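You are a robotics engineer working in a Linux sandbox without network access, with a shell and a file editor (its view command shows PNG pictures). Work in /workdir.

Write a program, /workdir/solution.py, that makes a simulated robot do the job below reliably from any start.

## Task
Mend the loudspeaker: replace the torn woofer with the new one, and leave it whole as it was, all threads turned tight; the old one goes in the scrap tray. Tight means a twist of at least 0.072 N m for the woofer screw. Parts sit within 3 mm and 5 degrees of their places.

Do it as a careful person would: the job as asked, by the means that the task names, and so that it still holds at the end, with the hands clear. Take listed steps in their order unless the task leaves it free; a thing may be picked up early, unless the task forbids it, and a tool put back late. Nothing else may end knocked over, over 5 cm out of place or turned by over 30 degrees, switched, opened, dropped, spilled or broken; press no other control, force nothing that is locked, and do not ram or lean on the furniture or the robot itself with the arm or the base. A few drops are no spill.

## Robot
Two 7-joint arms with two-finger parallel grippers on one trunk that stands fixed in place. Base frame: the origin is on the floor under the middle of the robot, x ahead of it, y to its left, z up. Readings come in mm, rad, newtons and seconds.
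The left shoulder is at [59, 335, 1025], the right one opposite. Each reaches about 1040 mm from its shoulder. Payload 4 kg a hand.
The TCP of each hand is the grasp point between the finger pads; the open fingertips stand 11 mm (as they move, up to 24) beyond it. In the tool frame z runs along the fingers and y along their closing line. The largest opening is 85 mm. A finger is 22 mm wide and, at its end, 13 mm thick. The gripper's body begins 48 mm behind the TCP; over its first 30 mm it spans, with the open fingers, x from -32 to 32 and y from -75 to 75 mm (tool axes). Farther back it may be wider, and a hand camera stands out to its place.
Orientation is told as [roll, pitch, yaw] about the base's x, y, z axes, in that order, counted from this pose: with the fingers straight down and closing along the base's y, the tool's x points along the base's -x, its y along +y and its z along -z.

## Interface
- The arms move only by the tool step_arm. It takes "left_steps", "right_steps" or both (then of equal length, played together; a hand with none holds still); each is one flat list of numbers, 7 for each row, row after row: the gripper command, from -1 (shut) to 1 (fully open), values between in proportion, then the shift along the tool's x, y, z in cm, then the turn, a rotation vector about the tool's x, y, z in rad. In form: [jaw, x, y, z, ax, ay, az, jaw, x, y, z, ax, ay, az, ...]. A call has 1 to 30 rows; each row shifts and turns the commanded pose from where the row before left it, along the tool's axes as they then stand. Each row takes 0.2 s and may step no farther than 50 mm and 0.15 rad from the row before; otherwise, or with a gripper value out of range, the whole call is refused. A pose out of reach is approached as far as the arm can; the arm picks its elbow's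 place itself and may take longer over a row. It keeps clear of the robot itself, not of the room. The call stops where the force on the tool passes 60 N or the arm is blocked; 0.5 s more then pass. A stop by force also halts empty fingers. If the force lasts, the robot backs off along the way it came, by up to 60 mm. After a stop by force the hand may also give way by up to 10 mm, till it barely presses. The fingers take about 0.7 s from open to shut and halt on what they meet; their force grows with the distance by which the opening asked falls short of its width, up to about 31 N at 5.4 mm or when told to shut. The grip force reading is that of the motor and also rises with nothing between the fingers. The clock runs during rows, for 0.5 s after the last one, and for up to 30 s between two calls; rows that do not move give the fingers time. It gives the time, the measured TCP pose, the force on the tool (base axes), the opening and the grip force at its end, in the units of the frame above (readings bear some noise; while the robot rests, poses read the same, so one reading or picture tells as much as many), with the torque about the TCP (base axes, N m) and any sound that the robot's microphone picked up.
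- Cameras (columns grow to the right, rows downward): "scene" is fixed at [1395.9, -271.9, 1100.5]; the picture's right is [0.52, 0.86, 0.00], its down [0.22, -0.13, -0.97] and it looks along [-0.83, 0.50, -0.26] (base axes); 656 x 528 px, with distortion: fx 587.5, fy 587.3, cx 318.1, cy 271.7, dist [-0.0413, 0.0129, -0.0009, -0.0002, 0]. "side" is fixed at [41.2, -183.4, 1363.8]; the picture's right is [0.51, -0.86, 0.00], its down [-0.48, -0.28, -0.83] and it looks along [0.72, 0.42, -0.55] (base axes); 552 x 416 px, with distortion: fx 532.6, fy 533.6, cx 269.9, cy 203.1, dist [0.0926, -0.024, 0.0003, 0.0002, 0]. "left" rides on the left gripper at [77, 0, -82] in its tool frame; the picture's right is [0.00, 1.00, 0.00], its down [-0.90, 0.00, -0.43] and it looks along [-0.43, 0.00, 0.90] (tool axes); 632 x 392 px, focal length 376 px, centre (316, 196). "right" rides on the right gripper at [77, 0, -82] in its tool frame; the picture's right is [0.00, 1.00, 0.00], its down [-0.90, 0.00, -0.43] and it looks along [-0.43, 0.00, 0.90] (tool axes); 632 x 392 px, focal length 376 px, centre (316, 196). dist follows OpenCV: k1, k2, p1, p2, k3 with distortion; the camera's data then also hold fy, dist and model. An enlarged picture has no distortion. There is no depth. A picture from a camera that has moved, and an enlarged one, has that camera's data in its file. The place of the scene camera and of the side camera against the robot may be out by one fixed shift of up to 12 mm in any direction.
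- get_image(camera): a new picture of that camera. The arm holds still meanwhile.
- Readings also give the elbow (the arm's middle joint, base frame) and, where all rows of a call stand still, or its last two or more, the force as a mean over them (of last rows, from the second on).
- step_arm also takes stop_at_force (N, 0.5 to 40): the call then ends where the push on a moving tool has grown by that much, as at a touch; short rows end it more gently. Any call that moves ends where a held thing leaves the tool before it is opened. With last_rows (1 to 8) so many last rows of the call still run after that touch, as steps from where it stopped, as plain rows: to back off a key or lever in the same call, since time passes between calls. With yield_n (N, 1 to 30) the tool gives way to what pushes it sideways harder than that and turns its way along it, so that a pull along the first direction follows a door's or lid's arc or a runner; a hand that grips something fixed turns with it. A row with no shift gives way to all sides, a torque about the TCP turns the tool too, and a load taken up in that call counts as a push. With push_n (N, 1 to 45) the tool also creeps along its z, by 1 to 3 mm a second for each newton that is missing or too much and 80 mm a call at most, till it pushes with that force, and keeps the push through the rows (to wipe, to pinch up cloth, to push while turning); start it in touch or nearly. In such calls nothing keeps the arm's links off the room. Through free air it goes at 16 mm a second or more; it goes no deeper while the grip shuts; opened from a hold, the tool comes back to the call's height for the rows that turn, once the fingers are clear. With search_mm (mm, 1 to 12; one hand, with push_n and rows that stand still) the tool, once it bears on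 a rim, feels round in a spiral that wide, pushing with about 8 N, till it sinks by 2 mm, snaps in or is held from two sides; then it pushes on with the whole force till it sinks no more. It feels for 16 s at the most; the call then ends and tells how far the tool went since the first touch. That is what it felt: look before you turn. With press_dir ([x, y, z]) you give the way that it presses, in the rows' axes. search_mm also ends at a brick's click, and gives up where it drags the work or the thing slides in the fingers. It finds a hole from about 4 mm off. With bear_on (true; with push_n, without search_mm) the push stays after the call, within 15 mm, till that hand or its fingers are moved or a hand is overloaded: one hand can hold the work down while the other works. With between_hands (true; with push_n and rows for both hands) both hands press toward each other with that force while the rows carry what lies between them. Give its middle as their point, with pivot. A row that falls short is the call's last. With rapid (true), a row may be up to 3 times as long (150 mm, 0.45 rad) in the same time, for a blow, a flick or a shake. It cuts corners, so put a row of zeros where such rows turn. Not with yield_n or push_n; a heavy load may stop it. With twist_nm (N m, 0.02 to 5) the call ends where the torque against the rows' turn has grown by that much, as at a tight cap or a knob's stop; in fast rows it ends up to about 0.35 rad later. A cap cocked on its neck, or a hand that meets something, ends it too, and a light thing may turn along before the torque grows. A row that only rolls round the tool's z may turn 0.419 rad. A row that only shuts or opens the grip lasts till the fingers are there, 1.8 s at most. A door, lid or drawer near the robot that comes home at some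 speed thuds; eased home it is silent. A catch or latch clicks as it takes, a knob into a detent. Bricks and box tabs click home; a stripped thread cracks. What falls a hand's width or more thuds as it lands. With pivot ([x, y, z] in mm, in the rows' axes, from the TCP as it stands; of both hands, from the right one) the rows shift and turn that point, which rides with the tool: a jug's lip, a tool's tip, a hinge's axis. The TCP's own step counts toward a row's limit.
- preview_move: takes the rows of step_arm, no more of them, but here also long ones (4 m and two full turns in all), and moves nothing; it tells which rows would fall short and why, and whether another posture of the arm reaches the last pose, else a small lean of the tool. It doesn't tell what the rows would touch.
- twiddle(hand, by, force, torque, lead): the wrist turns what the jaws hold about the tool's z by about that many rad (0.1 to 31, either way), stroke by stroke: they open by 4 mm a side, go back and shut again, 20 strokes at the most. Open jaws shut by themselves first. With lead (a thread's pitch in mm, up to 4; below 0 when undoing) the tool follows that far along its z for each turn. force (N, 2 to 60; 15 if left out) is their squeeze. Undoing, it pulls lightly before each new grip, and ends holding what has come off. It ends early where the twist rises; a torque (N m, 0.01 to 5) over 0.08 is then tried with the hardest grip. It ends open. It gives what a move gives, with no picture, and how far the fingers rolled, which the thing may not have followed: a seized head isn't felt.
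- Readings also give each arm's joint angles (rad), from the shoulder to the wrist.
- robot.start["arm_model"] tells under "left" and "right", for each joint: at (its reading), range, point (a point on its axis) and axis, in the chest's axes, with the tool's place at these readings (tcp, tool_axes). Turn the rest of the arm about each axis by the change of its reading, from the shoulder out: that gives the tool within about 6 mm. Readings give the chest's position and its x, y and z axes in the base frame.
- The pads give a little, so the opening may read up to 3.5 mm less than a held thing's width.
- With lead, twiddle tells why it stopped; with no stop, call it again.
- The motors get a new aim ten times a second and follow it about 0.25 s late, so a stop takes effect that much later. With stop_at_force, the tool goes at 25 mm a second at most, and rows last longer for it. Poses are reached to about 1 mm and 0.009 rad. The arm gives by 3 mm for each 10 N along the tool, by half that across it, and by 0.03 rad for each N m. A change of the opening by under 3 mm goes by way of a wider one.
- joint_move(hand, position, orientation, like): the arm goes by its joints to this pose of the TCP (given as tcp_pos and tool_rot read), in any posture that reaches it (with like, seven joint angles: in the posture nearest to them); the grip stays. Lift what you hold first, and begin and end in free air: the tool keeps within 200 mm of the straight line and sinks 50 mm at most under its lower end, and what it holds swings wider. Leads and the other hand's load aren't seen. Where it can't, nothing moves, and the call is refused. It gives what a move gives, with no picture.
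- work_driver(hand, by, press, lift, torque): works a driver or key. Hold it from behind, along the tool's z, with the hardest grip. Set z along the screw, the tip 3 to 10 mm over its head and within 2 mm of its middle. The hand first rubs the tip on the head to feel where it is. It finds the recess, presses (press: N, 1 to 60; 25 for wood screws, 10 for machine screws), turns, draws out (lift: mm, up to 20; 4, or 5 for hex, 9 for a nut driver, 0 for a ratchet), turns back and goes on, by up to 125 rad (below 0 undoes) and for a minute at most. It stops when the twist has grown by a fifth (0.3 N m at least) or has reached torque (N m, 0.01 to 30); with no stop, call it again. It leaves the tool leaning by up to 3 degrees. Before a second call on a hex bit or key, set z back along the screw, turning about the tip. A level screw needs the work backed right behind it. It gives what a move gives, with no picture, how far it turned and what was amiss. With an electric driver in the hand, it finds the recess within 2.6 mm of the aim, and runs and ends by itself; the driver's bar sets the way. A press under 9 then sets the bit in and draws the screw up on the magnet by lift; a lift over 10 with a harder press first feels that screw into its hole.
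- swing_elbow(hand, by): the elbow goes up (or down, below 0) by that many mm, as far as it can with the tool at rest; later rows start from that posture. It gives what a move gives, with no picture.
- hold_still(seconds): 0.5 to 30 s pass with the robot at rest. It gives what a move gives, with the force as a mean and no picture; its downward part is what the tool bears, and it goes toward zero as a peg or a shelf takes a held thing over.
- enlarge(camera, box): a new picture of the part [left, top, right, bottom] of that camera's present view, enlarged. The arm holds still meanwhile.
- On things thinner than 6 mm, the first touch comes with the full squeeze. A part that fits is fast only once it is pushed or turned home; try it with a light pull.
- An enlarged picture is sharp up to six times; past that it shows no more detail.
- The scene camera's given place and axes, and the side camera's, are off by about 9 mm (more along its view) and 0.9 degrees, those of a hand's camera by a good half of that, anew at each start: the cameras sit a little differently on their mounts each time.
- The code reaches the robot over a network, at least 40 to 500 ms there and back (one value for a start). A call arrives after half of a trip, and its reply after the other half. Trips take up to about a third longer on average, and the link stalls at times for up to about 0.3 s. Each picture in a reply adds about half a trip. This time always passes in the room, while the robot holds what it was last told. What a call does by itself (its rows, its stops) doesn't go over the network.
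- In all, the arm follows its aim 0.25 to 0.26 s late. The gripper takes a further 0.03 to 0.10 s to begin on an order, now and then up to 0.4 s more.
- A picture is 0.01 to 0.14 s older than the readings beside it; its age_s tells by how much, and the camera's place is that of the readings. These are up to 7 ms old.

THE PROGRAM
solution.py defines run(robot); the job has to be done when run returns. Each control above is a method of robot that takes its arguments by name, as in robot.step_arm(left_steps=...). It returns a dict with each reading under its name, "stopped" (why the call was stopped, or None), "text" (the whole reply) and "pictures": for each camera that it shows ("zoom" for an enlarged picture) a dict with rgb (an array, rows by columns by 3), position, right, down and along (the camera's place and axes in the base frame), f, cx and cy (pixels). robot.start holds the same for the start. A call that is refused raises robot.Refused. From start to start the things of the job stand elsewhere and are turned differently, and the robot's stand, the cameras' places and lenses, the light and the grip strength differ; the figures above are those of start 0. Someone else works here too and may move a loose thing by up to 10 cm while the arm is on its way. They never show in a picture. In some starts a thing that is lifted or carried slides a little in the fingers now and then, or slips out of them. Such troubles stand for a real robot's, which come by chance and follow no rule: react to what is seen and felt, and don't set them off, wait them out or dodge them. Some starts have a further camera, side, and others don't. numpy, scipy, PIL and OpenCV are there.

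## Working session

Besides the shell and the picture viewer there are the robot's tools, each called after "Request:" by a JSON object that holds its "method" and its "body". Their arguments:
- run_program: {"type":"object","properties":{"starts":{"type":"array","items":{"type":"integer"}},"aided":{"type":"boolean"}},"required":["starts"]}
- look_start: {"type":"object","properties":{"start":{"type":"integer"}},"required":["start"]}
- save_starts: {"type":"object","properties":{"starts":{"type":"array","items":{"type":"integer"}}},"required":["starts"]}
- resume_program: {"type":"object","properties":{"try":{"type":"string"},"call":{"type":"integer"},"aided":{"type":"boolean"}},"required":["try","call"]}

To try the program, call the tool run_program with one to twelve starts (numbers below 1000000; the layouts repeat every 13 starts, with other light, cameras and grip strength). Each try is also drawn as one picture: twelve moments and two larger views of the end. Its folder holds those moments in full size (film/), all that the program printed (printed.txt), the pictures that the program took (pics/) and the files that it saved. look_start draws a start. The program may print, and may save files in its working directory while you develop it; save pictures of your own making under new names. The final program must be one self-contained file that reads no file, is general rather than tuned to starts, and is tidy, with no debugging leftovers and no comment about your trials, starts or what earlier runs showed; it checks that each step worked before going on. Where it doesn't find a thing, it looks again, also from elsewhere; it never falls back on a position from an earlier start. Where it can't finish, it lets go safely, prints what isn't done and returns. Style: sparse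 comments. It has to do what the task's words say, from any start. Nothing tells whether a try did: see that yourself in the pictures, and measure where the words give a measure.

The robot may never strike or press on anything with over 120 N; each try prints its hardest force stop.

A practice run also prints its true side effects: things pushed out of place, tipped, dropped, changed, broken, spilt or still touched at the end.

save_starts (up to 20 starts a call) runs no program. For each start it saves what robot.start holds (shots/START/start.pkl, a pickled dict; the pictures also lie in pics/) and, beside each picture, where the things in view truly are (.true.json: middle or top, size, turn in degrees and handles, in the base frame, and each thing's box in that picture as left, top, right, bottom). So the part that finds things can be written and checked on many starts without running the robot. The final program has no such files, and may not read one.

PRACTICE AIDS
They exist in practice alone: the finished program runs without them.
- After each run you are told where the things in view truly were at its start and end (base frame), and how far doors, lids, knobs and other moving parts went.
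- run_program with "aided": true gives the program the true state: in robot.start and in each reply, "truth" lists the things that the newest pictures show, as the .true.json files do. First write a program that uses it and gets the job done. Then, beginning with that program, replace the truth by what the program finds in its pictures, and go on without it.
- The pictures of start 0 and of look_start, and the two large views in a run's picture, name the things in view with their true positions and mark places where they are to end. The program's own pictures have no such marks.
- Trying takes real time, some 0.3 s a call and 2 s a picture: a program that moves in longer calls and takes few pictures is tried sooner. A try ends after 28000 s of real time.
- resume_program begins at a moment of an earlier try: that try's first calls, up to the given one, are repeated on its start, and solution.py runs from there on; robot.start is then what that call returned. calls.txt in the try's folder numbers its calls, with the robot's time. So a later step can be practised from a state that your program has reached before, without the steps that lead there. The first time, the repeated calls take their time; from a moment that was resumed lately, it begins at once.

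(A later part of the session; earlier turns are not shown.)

```bash
cd /workdir && ls && ls dev runs | head -100 && cat dev/mot.py
```

```text
dev
pics
runs
shots
solution.py
start0
view
dev:
base.py
calsim.py
e1.py
e10.py
e11.py
e12.py
e2.py
e3.py
e4.py
e5.py
e6.py
e7.py
e8.py
e9.py
job.py
kin.py
mont.py
mot.py
reach.py
show.py
strip.py
sum.py

runs:
002_start0
003_start0
004_start0
005_start0
006_start0
007_start0
008_start0
009_start10
010_start10
010_start3
010_start5
011_start0
012_start0
013_start0
014_start0
015_start1
015_start2
016_start13
016_start14
016_start15
016_start16
016_start17
016_start18
016_start19
016_start20
016_start21
016_start22
016_start24
016_start25
017_start1
017_start12
017_start6
018_start1
import numpy as np, cv2, pickle
from scipy.spatial.transform import Rotation as Rot
UP = np.array([0.0, 0.0, 1.0])
FLIP = np.diag([-1.0, 1.0, -1.0])
SHOULDER = np.array([60.0, 335.0, 1025.0])
def rot(v): return Rot.from_rotvec(v).as_matrix()
def rotvec(R): return Rot.from_matrix(R).as_rotvec()
def heading(a): return np.array([np.cos(a), np.sin(a), 0.0])
def attitude(yaw, lean=0.0, toward=None):
    """Fingers down and turned by yaw, then swung by lean toward a heading (the yaw itself if none)."""
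    toward = yaw if toward is None else toward
    return rot(lean * np.cross(heading(toward), UP)) @ rot(yaw * UP) @ FLIP
def split(R, low):
    axis = np.cross(-UP, R[:, 2]); s = np.linalg.norm(axis)
    swing = axis / max(s, 1e-9) * np.arctan2(s, -R[2, 2])
    Q = rot(-swing) @ R @ FLIP
    return (np.arctan2(Q[1, 0], Q[0, 0]) - low) % (2 * np.pi) + low, swing
def radial(p): return np.arctan2(p[1] - SHOULDER[1], p[0] - SHOULDER[0])
def notes(rep): return [l for l in rep['text'].split('\n') if l and not l.startswith(('left_','right_','chest','clock','truth')) and 'allow a turn' not in l]
class Arm:
    def __init__(s, bot, side):
        s.bot, s.side = bot, side
        s.jaw = 1.0 if s.read('width') > 80 else s.read('width') / 42.5 - 1
        s.low = -0.9 if side == 'left' else -2.0
        s.aim = s.pose()
    def read(s, key): return np.array(s.bot.now[s.side + '_' + key], float)
    def pose(s): return s.read('tcp_pos'), Rot.from_euler('xyz', s.read('tool_rot')).as_matrix() @ FLIP
    def send(s, rows, **kw):
        rep = s.bot.call('step_arm', **{s.side + '_steps': [float(v) for r in rows for v in r]}, **kw)
        return rep
    def plan(s, way, mm, rad):
        p, R = s.aim; rows = []
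        for q, Q in way:
            q = np.array(q, float); Q = R if Q is None else Q
            (y0, s0), (y1, s1) = split(R, s.low), split(Q, s.low)
            n = int(max(1, np.ceil(np.linalg.norm(q - p) / mm), np.ceil((abs(y1 - y0) + np.linalg.norm(s1 - s0)) / rad)))
            d = (q - p) / n
            for t in np.arange(1, n + 1) / n:
                N = rot(s0 + t * (s1 - s0)) @ rot((y0 + t * (y1 - y0)) * UP) @ FLIP
                rows.append([s.jaw, *(R.T @ d / 10), *rotvec(R.T @ N)]); R = N
            p = q
        return rows, (p, R)
    def go(s, *way, jaw=None, mm=40, rad=0.14, still=0, free=True, **kw):
        if jaw is not None: s.jaw = jaw
        rows, s.aim = s.plan(way, mm, rad)
        rows += [[s.jaw, 0, 0, 0, 0, 0, 0]] * still
        for i in range(0, len(rows), 30):
            rep = s.send(rows[i:i + 30], **kw)
            if rep['stopped'] or 'out of reach' in rep['text']:
                s.aim = s.pose(); return rep
        if free and not kw:
            (p, R), (q, Q) = s.aim, s.pose(); e = rotvec(Q @ R.T)
            k = 1.0 if np.linalg.norm(q - p) > 2.5 or np.linalg.norm(e) > 0.015 else 0.3
            s.aim = p + k * (q - p), rot(k * e) @ R
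        return rep
    def at(s, point):
        p, R = s.pose(); return p + R @ point
    def put(s, target, R, point=np.zeros(3), tol=0.5, tries=4, mm=15):
        for i in range(tries):
            s.go((target - R @ point, R), mm=mm, still=1)
            e = s.at(point) - target
            if np.hypot(e[0], e[1]) < tol and abs(e[2]) < 2 * tol: break
        return e
    def shift(s, d, **kw): return s.go((s.aim[0] + d, None), **kw)
    def grip(s, width, still=1): return s.go(jaw=width / 42.5 - 1, still=still, free=False)
    def press(s, force, rows, **kw):
        rep = s.go(still=rows, push_n=force, press_dir=[float(v) for v in s.pose()[1].T @ -UP], **kw)
        s.aim = s.pose()[0], s.aim[1]
        return rep
    def err(s):
        p, R = s.pose(); return (p - s.aim[0]).round(1), (1000 * rotvec(R @ s.aim[1].T)).round(0)
class Bot:
    def __init__(s, robot):
        s.robot = robot; s.now = robot.start; s.T = {}; s.log = []; s.n = 0; s.screws = []
        s.learn(robot.start)
        s.left, s.right = Arm(s, 'left'), Arm(s, 'right')
    def learn(s, rep):
        sc = [t for t in rep.get('truth') or [] if t['name'] == 'woofer screw']
        if sc: s.screws = sc
        for t in rep.get('truth') or []: s.T[t['name'][:7] if t['name'].startswith('way') else t['name']] = t
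    def call(s, name, **kw):
        rep = getattr(s.robot, name)(**kw); s.n += 1
        if 'left_tcp_pos' in rep:
            s.now = rep
            m = [l[:230] for l in notes(rep) if 'changed by as much' not in l]
            if m: print('  !', s.n, m)
        s.learn(rep); return rep
    def keep(s, tag, rep):
        s.log.append(dict(tag=tag, pic=list(rep['pictures'].values())[0], truth=rep.get('truth'), read={k: v for k, v in s.now.items() if k.startswith(('left_', 'right_'))}))
        pickle.dump(s.log, open('data.pkl', 'wb')); return rep
    def pic(s, tag, cam='left'): return s.keep(tag, s.call('get_image', camera=cam))
    def zoom(s, tag, P, mm, cam='left'):
        p, R = getattr(s, cam).pose(); v = CAMAX.T @ (R.T @ (np.array(P) - p) - CAMAT)
        u, w = 316 + 376 * v[0] / v[2], 196 + 376 * v[1] / v[2]; r = min(196, max(33, mm * 376 / v[2]))
        u = np.clip(u, r, 632 - r); w = np.clip(w, r, 392 - r)
        return s.keep(tag, s.call('enlarge', camera=cam, box=[int(u - r), int(w - r), int(u + r), int(w + r)]))
CAMAT = np.array([77.0, 0, -82]); CAMAX = np.array([[0, 1, 0], [-0.9026, 0, -0.4305], [-0.4305, 0, 0.9026]]).T
def viewpose(P, R, dist, u=316, v=130):
    d = np.array([(u - 316) / 376, (v - 196) / 376, 1]); d /= np.linalg.norm(d)
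    return np.array(P) - dist * R @ CAMAX @ d - R @ CAMAT, R
def print(*a):
    with open('log.txt', 'a') as f: f.write(' '.join(str(v) for v in a) + '\n')
```

```bash
cd /workdir && cat dev/job.py && cat dev/e11.py && cat dev/e12.py && cat dev/show.py
```

```text
LEAN = np.radians(24)
DRV, BLK, NEW, OLD, SPK = 'electric cross screwdriver', 'tool block', 'new woofer', 'torn woofer', 'spare loudspeaker'
def tip_in_hand(b, tag):
    b.pic(tag); p, R = b.left.pose(); s = b.T[DRV + ' shaft']
    t = R.T @ (np.array(s['pivot']) - p); print(tag, 'tip', t.round(1), (R.T @ s['axis']).round(2), b.left.read('width')); return t
def info(b, tag):
    L = b.left; print(tag, b.n, b.now['clock'], L.read('tcp_pos'), 'F', L.read('force'), 'w', L.read('width'), 'el', L.read('elbow'), 'q', L.read('joint angles').round(2))
def take_driver(b):
    L = b.left; d = np.array(b.T[DRV]['centre']); yaw = np.radians(b.T[DRV]['yaw'])
    R = attitude(yaw + np.pi, LEAN); g = np.array([d[0], d[1], 953.])
    L.go((g + [0, 0, 70], R), jaw=0.6, still=1); b.pic('pregrasp'); info(b, 'pregrasp')
    d = np.array(b.T[DRV]['centre']); g = np.array([d[0], d[1], 953.])
    L.go((g + [0, 0, 70], R)); L.put(g, R, tol=0.8, tries=2); L.grip(0, 5); info(b, 'gripped'); tip_in_hand(b, 'grip')
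    L.shift([0, 0, 85], mm=15); info(b, 'lifted'); return tip_in_hand(b, 'lift')
def stow_driver(b):
    L = b.left; tip = tip_in_hand(b, 'stow')
    c = np.array(b.T[BLK]['centre']); yaw = np.radians(b.T[BLK]['yaw']); hole = c - 42 * heading(yaw); hole[2] = 810
    R = attitude(yaw + np.pi, LEAN)
    L.go((hole + [0, 0, 90] - R @ tip, R)); info(b, 'above'); tip = tip_in_hand(b, 'stow')
    L.put(hole + [0, 0, 5], R, tip)
    L.shift([0, 0, -75], mm=5, stop_at_force=3); info(b, 'in'); print(L.at(tip))
    L.grip(65, 4); L.shift([0, 0, 70]); b.pic('stowed'); print(b.T[DRV]['centre'], b.T[DRV]['tilt'], b.T[BLK]['centre'])
def spots(b):
    c = np.array(b.T[SPK]['centre']); y = np.radians(b.T[SPK]['yaw']); Q = rot(y * UP)
    return [c * [1, 1, 0] + Q @ [39 * i, -40 + 39 * j, 871] for i, j in ((-1, 1), (-1, -1), (1, -1), (1, 1))]
def poke(b, tip, yaw):
    L, Rt = b.left, b.right; h = np.radians(110); R = attitude(yaw + h - np.pi / 2, LEAN)
    c = np.array([340, 0, 875.])
    L.go((c + [0, 0, 20] - R @ tip, R), (c - R @ tip, R), still=1); info(b, 'poke'); tip = tip_in_hand(b, 'poke')
    bar = L.at(tip) + [0, 0, 102 - 5]; H = attitude(h - np.pi, np.radians(80), h); u = heading(h); end = np.array([0, 0, 22.])
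    Rt.go((bar - 130 * u - H @ end, H), jaw=-1); Rt.put(bar - 42 * u, H, end, tries=1); b.pic('bar', 'right'); print(Rt.read('joint angles'), Rt.read('elbow'))
    for i in range(8):
        Rt.shift(3 * u, still=3, free=False); b.call('get_image', camera='right') if i in (3, 5, 7) else None
        f = Rt.read('force') @ u
        print('   ', ((bar - Rt.at(end)) @ u).round(1), f.round(1), (L.read('force') @ u).round(1), b.T['way bar']['now'])
        if f < -7: break
    Rt.shift(-30 * u); b.pic('bar', 'right'); print(b.T['way bar']['now'])
    Rt.go((bar - 130 * u - H @ end, H), ([300, -430, 1150], attitude(-0.6)))
    tip_in_hand(b, 'poked')
def undo(b):
    L = b.left
    for i in range(4):
        s = spots(b)[i]; R = attitude(radial(s) + 0.5, LEAN)
        if i == 0: tip = tip_in_hand(b, 'carry'); L.go((L.at(tip) * [1, 1, 0] + [0, 0, 950] - L.aim[1] @ tip, None))
        L.go((s + [0, 0, 80 if i == 0 else 40] - R @ tip, R), still=1); tip = tip_in_hand(b, 'over'); s = spots(b)[i]
        L.put(s + [0, 0, 8], R, tip, tol=0.7); info(b, 'at')
        for F, n in ((3, 8), (14, 20), (14, 15)):
            L.press(F, n); print('   tip', (L.at(tip) - s).round(1), L.read('force'), L.read('torque'))
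        L.shift([0, 0, 45], mm=10)
    L.shift([0, 0, 45]); b.pic('undone'); print([t['centre'] for t in b.screws])
def where(b): return [(t['centre'], t['tilt']) for t in b.screws]
def holes(t, z):
    c = np.array(t['centre']); Q = rot(np.radians(t['yaw']) * UP)
    return [c * [1, 1, 0] + Q @ [39 * i, 39 * j, z] for i, j in ((-1, 1), (-1, -1), (1, -1), (1, 1))]
def pick_screw(b, s, top=9.0, lean=np.radians(17)):
    L = b.left; R = attitude(radial(s) + 0.5, lean)
    pad = np.array([5.0, 0, 18.0]); head = s + [0, 0, top - 2]
    L.go((head + [0, 0, 30] - R @ pad, R), jaw=24 / 42.5 - 1, still=1); b.zoom('prescrew', head, 25)
    L.put(head, R, pad, tol=0.7, tries=3); L.grip(0, 4); p, R = L.pose(); info(b, 'screw gripped')
    tip = R.T @ (s + [0, 0, top - 16] - p)
    L.shift([0, 0, 25], mm=8); b.zoom('screw', L.at(tip), 20); p, R = L.pose()
    t = min(b.screws, key=lambda t: np.linalg.norm(t['centre'] - L.at(tip))); print('   screw', (t['centre'] - L.at(tip)).round(1), t['tilt'])
    return tip
def drop_screw(b, h, tip, off, lean=np.radians(17)):
    L = b.left; R = attitude(radial(h) + 0.5, lean)
    L.go((L.aim[0] * [1, 1, 0] + [0, 0, 960], None), (h * [1, 1, 0] + [0, 0, 930] - R @ tip, R), (h + [0, 0, 20] - R @ tip, R))
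    e = L.put(h + [off, 0, 2], R, tip, tol=0.4); b.zoom('over hole', h, 20)
    L.shift([0, 0, -9], mm=1.5, stop_at_force=1.5); print('   in', (L.at(tip) - h).round(1), L.read('force')); b.zoom('in hole', h, 20)
    L.grip(24, 3); L.shift([0, 0, 40], mm=10); b.zoom('dropped', h, 20)
    t = min(b.screws, key=lambda t: np.linalg.norm(t['centre'] - h)); print('   screw', (t['centre'] - h).round(1), t['tilt'], b.T[NEW]['centre'], b.T[NEW]['tilt'])
    L.go((L.aim[0] * [1, 1, 0] + [0, 0, 960], None))
def near(b, s):
    t = min(b.screws, key=lambda t: np.linalg.norm(t['centre'] - s)); return (t['centre'] - s).round(1), t['tilt']
def take_woofer(b, c, R, z):
    L = b.left; pad = np.array([0, 0, 12.0]); g = np.array([c[0], c[1], z + 7.0])
    L.go((g + [0, 0, 60] - R @ pad, R), jaw=34 / 42.5 - 1, still=1); b.pic('preplug')
    L.put(g, R, pad, tol=0.8, tries=2); info(b, 'at plug'); L.grip(0, 4); info(b, 'plug'); b.pic('plug')
    p, R = L.pose(); return R.T @ (np.array([c[0], c[1], z]) - p)
def home(b):
    L = b.left
    b.right.go((b.right.aim[0] + [0, -30, 30], None), ([300, -430, 1150], attitude(-0.6)))
    L.go((L.aim[0] * [1, 1, 0] + [0, 0, 1130], None))
    try: b.call('joint_move', hand='left', position=[430., 130., 1150.], orientation=[0., 0., 0.3], like=[0.5, 0.3, 0., 1.3, 0., 1.5, 2.3])
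    except b.robot.Refused as e: print('refused', e)
    L.aim = L.pose(); info(b, 'home')
def speaker(b):
    S = np.array([t['centre'] for t in b.screws]); w = np.array(b.T[OLD]['centre']); c = np.array(b.T[SPK]['centre'])
    if len(S) < 4 or abs(S[:, 2] - 870).max() > 8: return spots(b)
    m = S.mean(0); z = (S[:, 0] - m[0]) + 1j * (S[:, 1] - m[1]); y = np.angle(-(z ** 4).sum()) / 4; Q = rot(y * UP)
    return [m * [1, 1, 0] + Q @ [39 * i, 39 * j, 871] for i, j in ((-1, 1), (-1, -1), (1, -1), (1, 1))]
def drive(b, way, S):
    L = b.left; top = 4 if way < 0 else 9
    for i, s in enumerate(S):
        R = attitude(radial(s) + 0.5, LEAN)
        if i == 0: tip = tip_in_hand(b, 'carry'); L.go((L.at(tip) * [1, 1, 0] + [0, 0, 945] - L.aim[1] @ tip, None))
        L.go((s + [0, 0, 75 if i == 0 else 40] - R @ tip, R), still=1); tip = tip_in_hand(b, 'over')
        for off in ((0, 0), (1.3, 0), (-1.3, 0), (0, 1.3), (0, -1.3)):
            L.put(s + [*off, top + 5], R, tip, tol=0.7); L.press(3, 8); z = (L.at(tip) - s).round(1); print('   seat', off, z)
            if z[2] < top - 1.3: break
            L.shift([0, 0, 14]); L.aim = L.pose()
        for F, n in ((14, 20), (14, 15)) if way < 0 else ((12, 8),) * 7:
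            L.press(F, n); print('   tip', (L.at(tip) - s).round(1), L.read('force'), L.read('torque'), b.T[DRV + ' shaft']['now'])
        L.shift([0, 0, 45], mm=10)
    L.shift([0, 0, 45]); b.pic('driven'); print(where(b))
def carry(b, c, hold, R, z=965):
    L = b.left; L.go((L.at(hold) * [1, 1, 0] + [0, 0, z] - L.aim[1] @ hold, None), (c * [1, 1, 0] + [0, 0, z] - R @ hold, R), mm=25, still=1)
def lift_woofer(b, name, R, z):
    L = b.left; pad = np.array([0, 0, 22.]); n = np.array(b.T[name]['centre']); g = n * [1, 1, 0] + [0, 0, z + 1]
    L.go((L.aim[0] * [1, 1, 0] + [0, 0, 1010], None), (g * [1, 1, 0] + [0, 0, 990] - R @ pad, R), (g + [0, 0, 30] - R @ pad, R), jaw=28 / 42.5 - 1, still=1); b.pic('preplug')
    n = np.array(b.T[name]['centre']); g = n * [1, 1, 0] + [0, 0, z + 1]
    L.put(g, R, pad, tol=0.7, tries=3); L.grip(0, 4); b.pic('plug'); p, Q = L.pose(); hold = Q.T @ (g - [0, 0, 1] - p); hold[1] = 0
    for dz in (6, 10, 20, 30):
        L.shift([0, 0, dz], mm=6, still=2); print('   lift', L.at(hold).round(1), L.read('force'), L.read('width'))
    b.pic('lifted'); print(b.T[name]['centre'], b.T[name]['tilt']); return hold
def run(robot):
    b=Bot(robot); L=b.left; home(b); b.pic('over0'); S=speaker(b)
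    take_driver(b); drive(b,-1,S); stow_driver(b)
    L.go(([480,120,1100],attitude(0.1,0.1))); b.pic('over')
    S=speaker(b); H=holes(b.T[NEW],791)
    for s,h in zip(S,H):
        L.go((s+[0,0,110],attitude(radial(s)+0.5,0.3)))
        tip=pick_screw(b,s); drop_screw(b,h,tip,0)
    w=np.mean(S,0); sy=np.radians(b.T[SPK]['yaw']); a=radial(w); lean=np.radians(15)
    t=np.array(b.T['scrap tray'].get('top',b.T['scrap tray'].get('centre')))*[1,1,0]+[-15,10,795]
    R=attitude(a+np.pi,np.radians(28),a); hold=lift_woofer(b,OLD,R,871)
    a=radial(t); R=attitude(a+np.pi,np.radians(28),a); carry(b,t,hold,R,945); L.go((t+[0,0,12]-R@hold,R),mm=20,still=1); b.pic('tray'); info(b,'tray')
    L.shift([0,0,-20],mm=3,stop_at_force=3); print(L.at(hold)-t); L.grip(34,3); L.shift([0,0,40]); b.pic('scrapped'); print(b.T[OLD]['centre'],b.T[OLD]['tilt']); L.shift([0,0,130])
    R=attitude(radial(w)+np.pi,lean,radial(w)); L.go(viewpose(w,R,230,316,120),still=1); b.pic('open'); b.zoom('openz',w,62)
    n=np.array(b.T[NEW]['centre']); turn=(sy-np.radians(b.T[NEW]['yaw'])+np.pi/4)%(np.pi/2)-np.pi/4
    a=radial(w)-turn/2; hold=lift_woofer(b,NEW,attitude(a-turn/2+np.pi,lean,a-turn/2),791); R=rot(turn*UP)@L.aim[1]
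    carry(b,w,hold,R,945); b.pic('overhole'); print(b.T[NEW],b.T[SPK]['centre'],w)
    L.put(w+[0,0,58],R,hold,tries=1); L.shift([0,0,-44],mm=4,stop_at_force=3); print('   ',L.at(hold)-w); L.put(w+[0,0,11],R,hold,tol=0.5); b.pic('almost')
    L.shift([0,0,-14],mm=2,stop_at_force=3); print('   ',L.at(hold)-w); b.pic('in'); print([near(b,s) for s in S]); p0=L.aim[0]
    for r in (0.6,1.0):
        L.go(*[(p0+r*heading(k*np.pi/4),None) for k in range(9)],(p0,None),free=False); b.pic('wiggled'); print([near(b,s) for s in S],b.T[SPK]['centre'])
    L.grip(34,3); L.shift([0,0,120]); b.pic('placed'); b.zoom('placedz',w,62); print(b.T[NEW]['centre'],b.T[NEW]['yaw'],b.T[NEW]['tilt'],[near(b,s) for s in S])
    L.shift([0,0,60]); tip=take_driver(b); L.shift([0,0,40]); poke(b,tip,0); drive(b,1,S)
    tip=tip_in_hand(b,'x'); poke(b,tip,np.pi); L.shift([0,0,30]); stow_driver(b)
def seat(b,s,top):
    L=b.left; R=attitude(radial(s)+0.7,LEAN); tip=tip_in_hand(b,'over')
    L.go((L.at(tip)*[1,1,0]+[0,0,max(L.at(tip)[2],915)]-L.aim[1]@tip,None),(s+[0,0,44]-R@tip,R),still=1); tip=tip_in_hand(b,'over')
    for off in ((0,0),(1.3,0),(-1.3,0),(0,1.3),(0,-1.3)):
        L.put(s+[*off,top+5],R,tip,tol=0.7); L.press(3,8); z=(L.at(tip)-s).round(1); print('   seat',off,z)
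        if z[2]<top-1.3: break
        L.shift([0,0,14]); L.aim=L.pose()
    return tip
def st(b,s,tip,tag=''):
    L=b.left; b.call('get_image',camera='scene'); t=min(b.screws,key=lambda t:np.linalg.norm(t['centre']-s))
    print('   ',tag,b.now['clock'],(L.at(tip)-s).round(1),L.read('force'),L.read('torque'),'screw',t['centre'][2],t['yaw'],'shaft',b.T[DRV+' shaft']['now'],(b.now['stopped'] or '')[:90])
def turn(b,a,n,**kw):
    L=b.left; R=L.pose()[1]; d=[float(v) for v in R.T@-UP]; extra=kw.pop('extra',[])
    if 'push_n' in kw: kw['press_dir']=d
    try: L.send([[-1,0,0,0,*(R.T@UP*a/n)]]*n+[[-1,*(R.T@UP*z/10),0,0,0] for z in extra],**kw)
    except b.robot.Refused as e: print('refused',e)
    L.aim=L.pose()
def run(robot):
    b=Bot(robot); L=b.left; home(b); b.pic('over0'); S=speaker(b)
    take_driver(b); L.shift([0,0,40]); tip=tip_in_hand(b,'x'); L.go((S[0]+[-60,0,80]-attitude(0.5,LEAN)@tip,attitude(0.5,LEAN)))
    for i,s in enumerate(S):
        tip=seat(b,s,4); st(b,s,tip,'seated')
        if i==0:
            for k in range(6): turn(b,0.12,2,push_n=4); L.go(still=4,free=False); st(b,s,tip,'handturn')
        turn(b,0.02,8,push_n=12,twist_nm=0.06); st(b,s,tip,'twist'); L.press(12,5); st(b,s,tip,'undo'); L.shift([0,0,45],mm=10)
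    L.shift([0,0,45]); poke(b,tip_in_hand(b,'x'),0)
    for i,s in enumerate(S):
        tip=seat(b,s,5.5); st(b,s,tip,'seated')
        if i==0:
            for k in range(8): L.press(8,3); st(b,s,tip,'slow')
        if i==1:
            turn(b,-0.03,30,push_n=10,twist_nm=0.1); st(b,s,tip,'twist')
        if i==2:
            turn(b,-0.03,26,push_n=10,twist_nm=0.1,last_rows=2,extra=[6,6]); st(b,s,tip,'twist last')
        if i==3:
            turn(b,-0.03,30,push_n=20,twist_nm=0.1); st(b,s,tip,'twist hard')
        L.shift([0,0,25],mm=10); L.aim=L.pose(); st(b,s,tip,'off')
        tip=seat(b,s,4)
        for k in range(6): turn(b,0.12,2,push_n=4); L.go(still=4,free=False); st(b,s,tip,'handturn')
        L.shift([0,0,45],mm=10)
import pickle,sys,cv2,numpy as np
def load(run): return pickle.load(open(f'/workdir/runs/{run}/data.pkl','rb'))
def sheet(ims,cols,out='/workdir/view/a.png',sc=1):
    h=max(i.shape[0] for i in ims); w=max(i.shape[1] for i in ims)
    M=np.zeros((((len(ims)+cols-1)//cols)*h,cols*w,3),np.uint8)
    for i,im in enumerate(ims): M[(i//cols)*h:(i//cols)*h+im.shape[0],(i%cols)*w:(i%cols)*w+im.shape[1]]=im
    if sc!=1: M=cv2.resize(M,None,fx=sc,fy=sc,interpolation=cv2.INTER_AREA)
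    cv2.imwrite(out,M[:,:,::-1])
if __name__=='__main__':
    ims=[]
    for run in sys.argv[1].split(','):
        L=load(run)
        for tag in sys.argv[2].split(','):
            ims+= [e['pic']['rgb'] for e in L if e['tag']==tag][:1]
    sheet(ims,int(sys.argv[3]),sc=float(sys.argv[4]) if len(sys.argv)>4 else 1)
```

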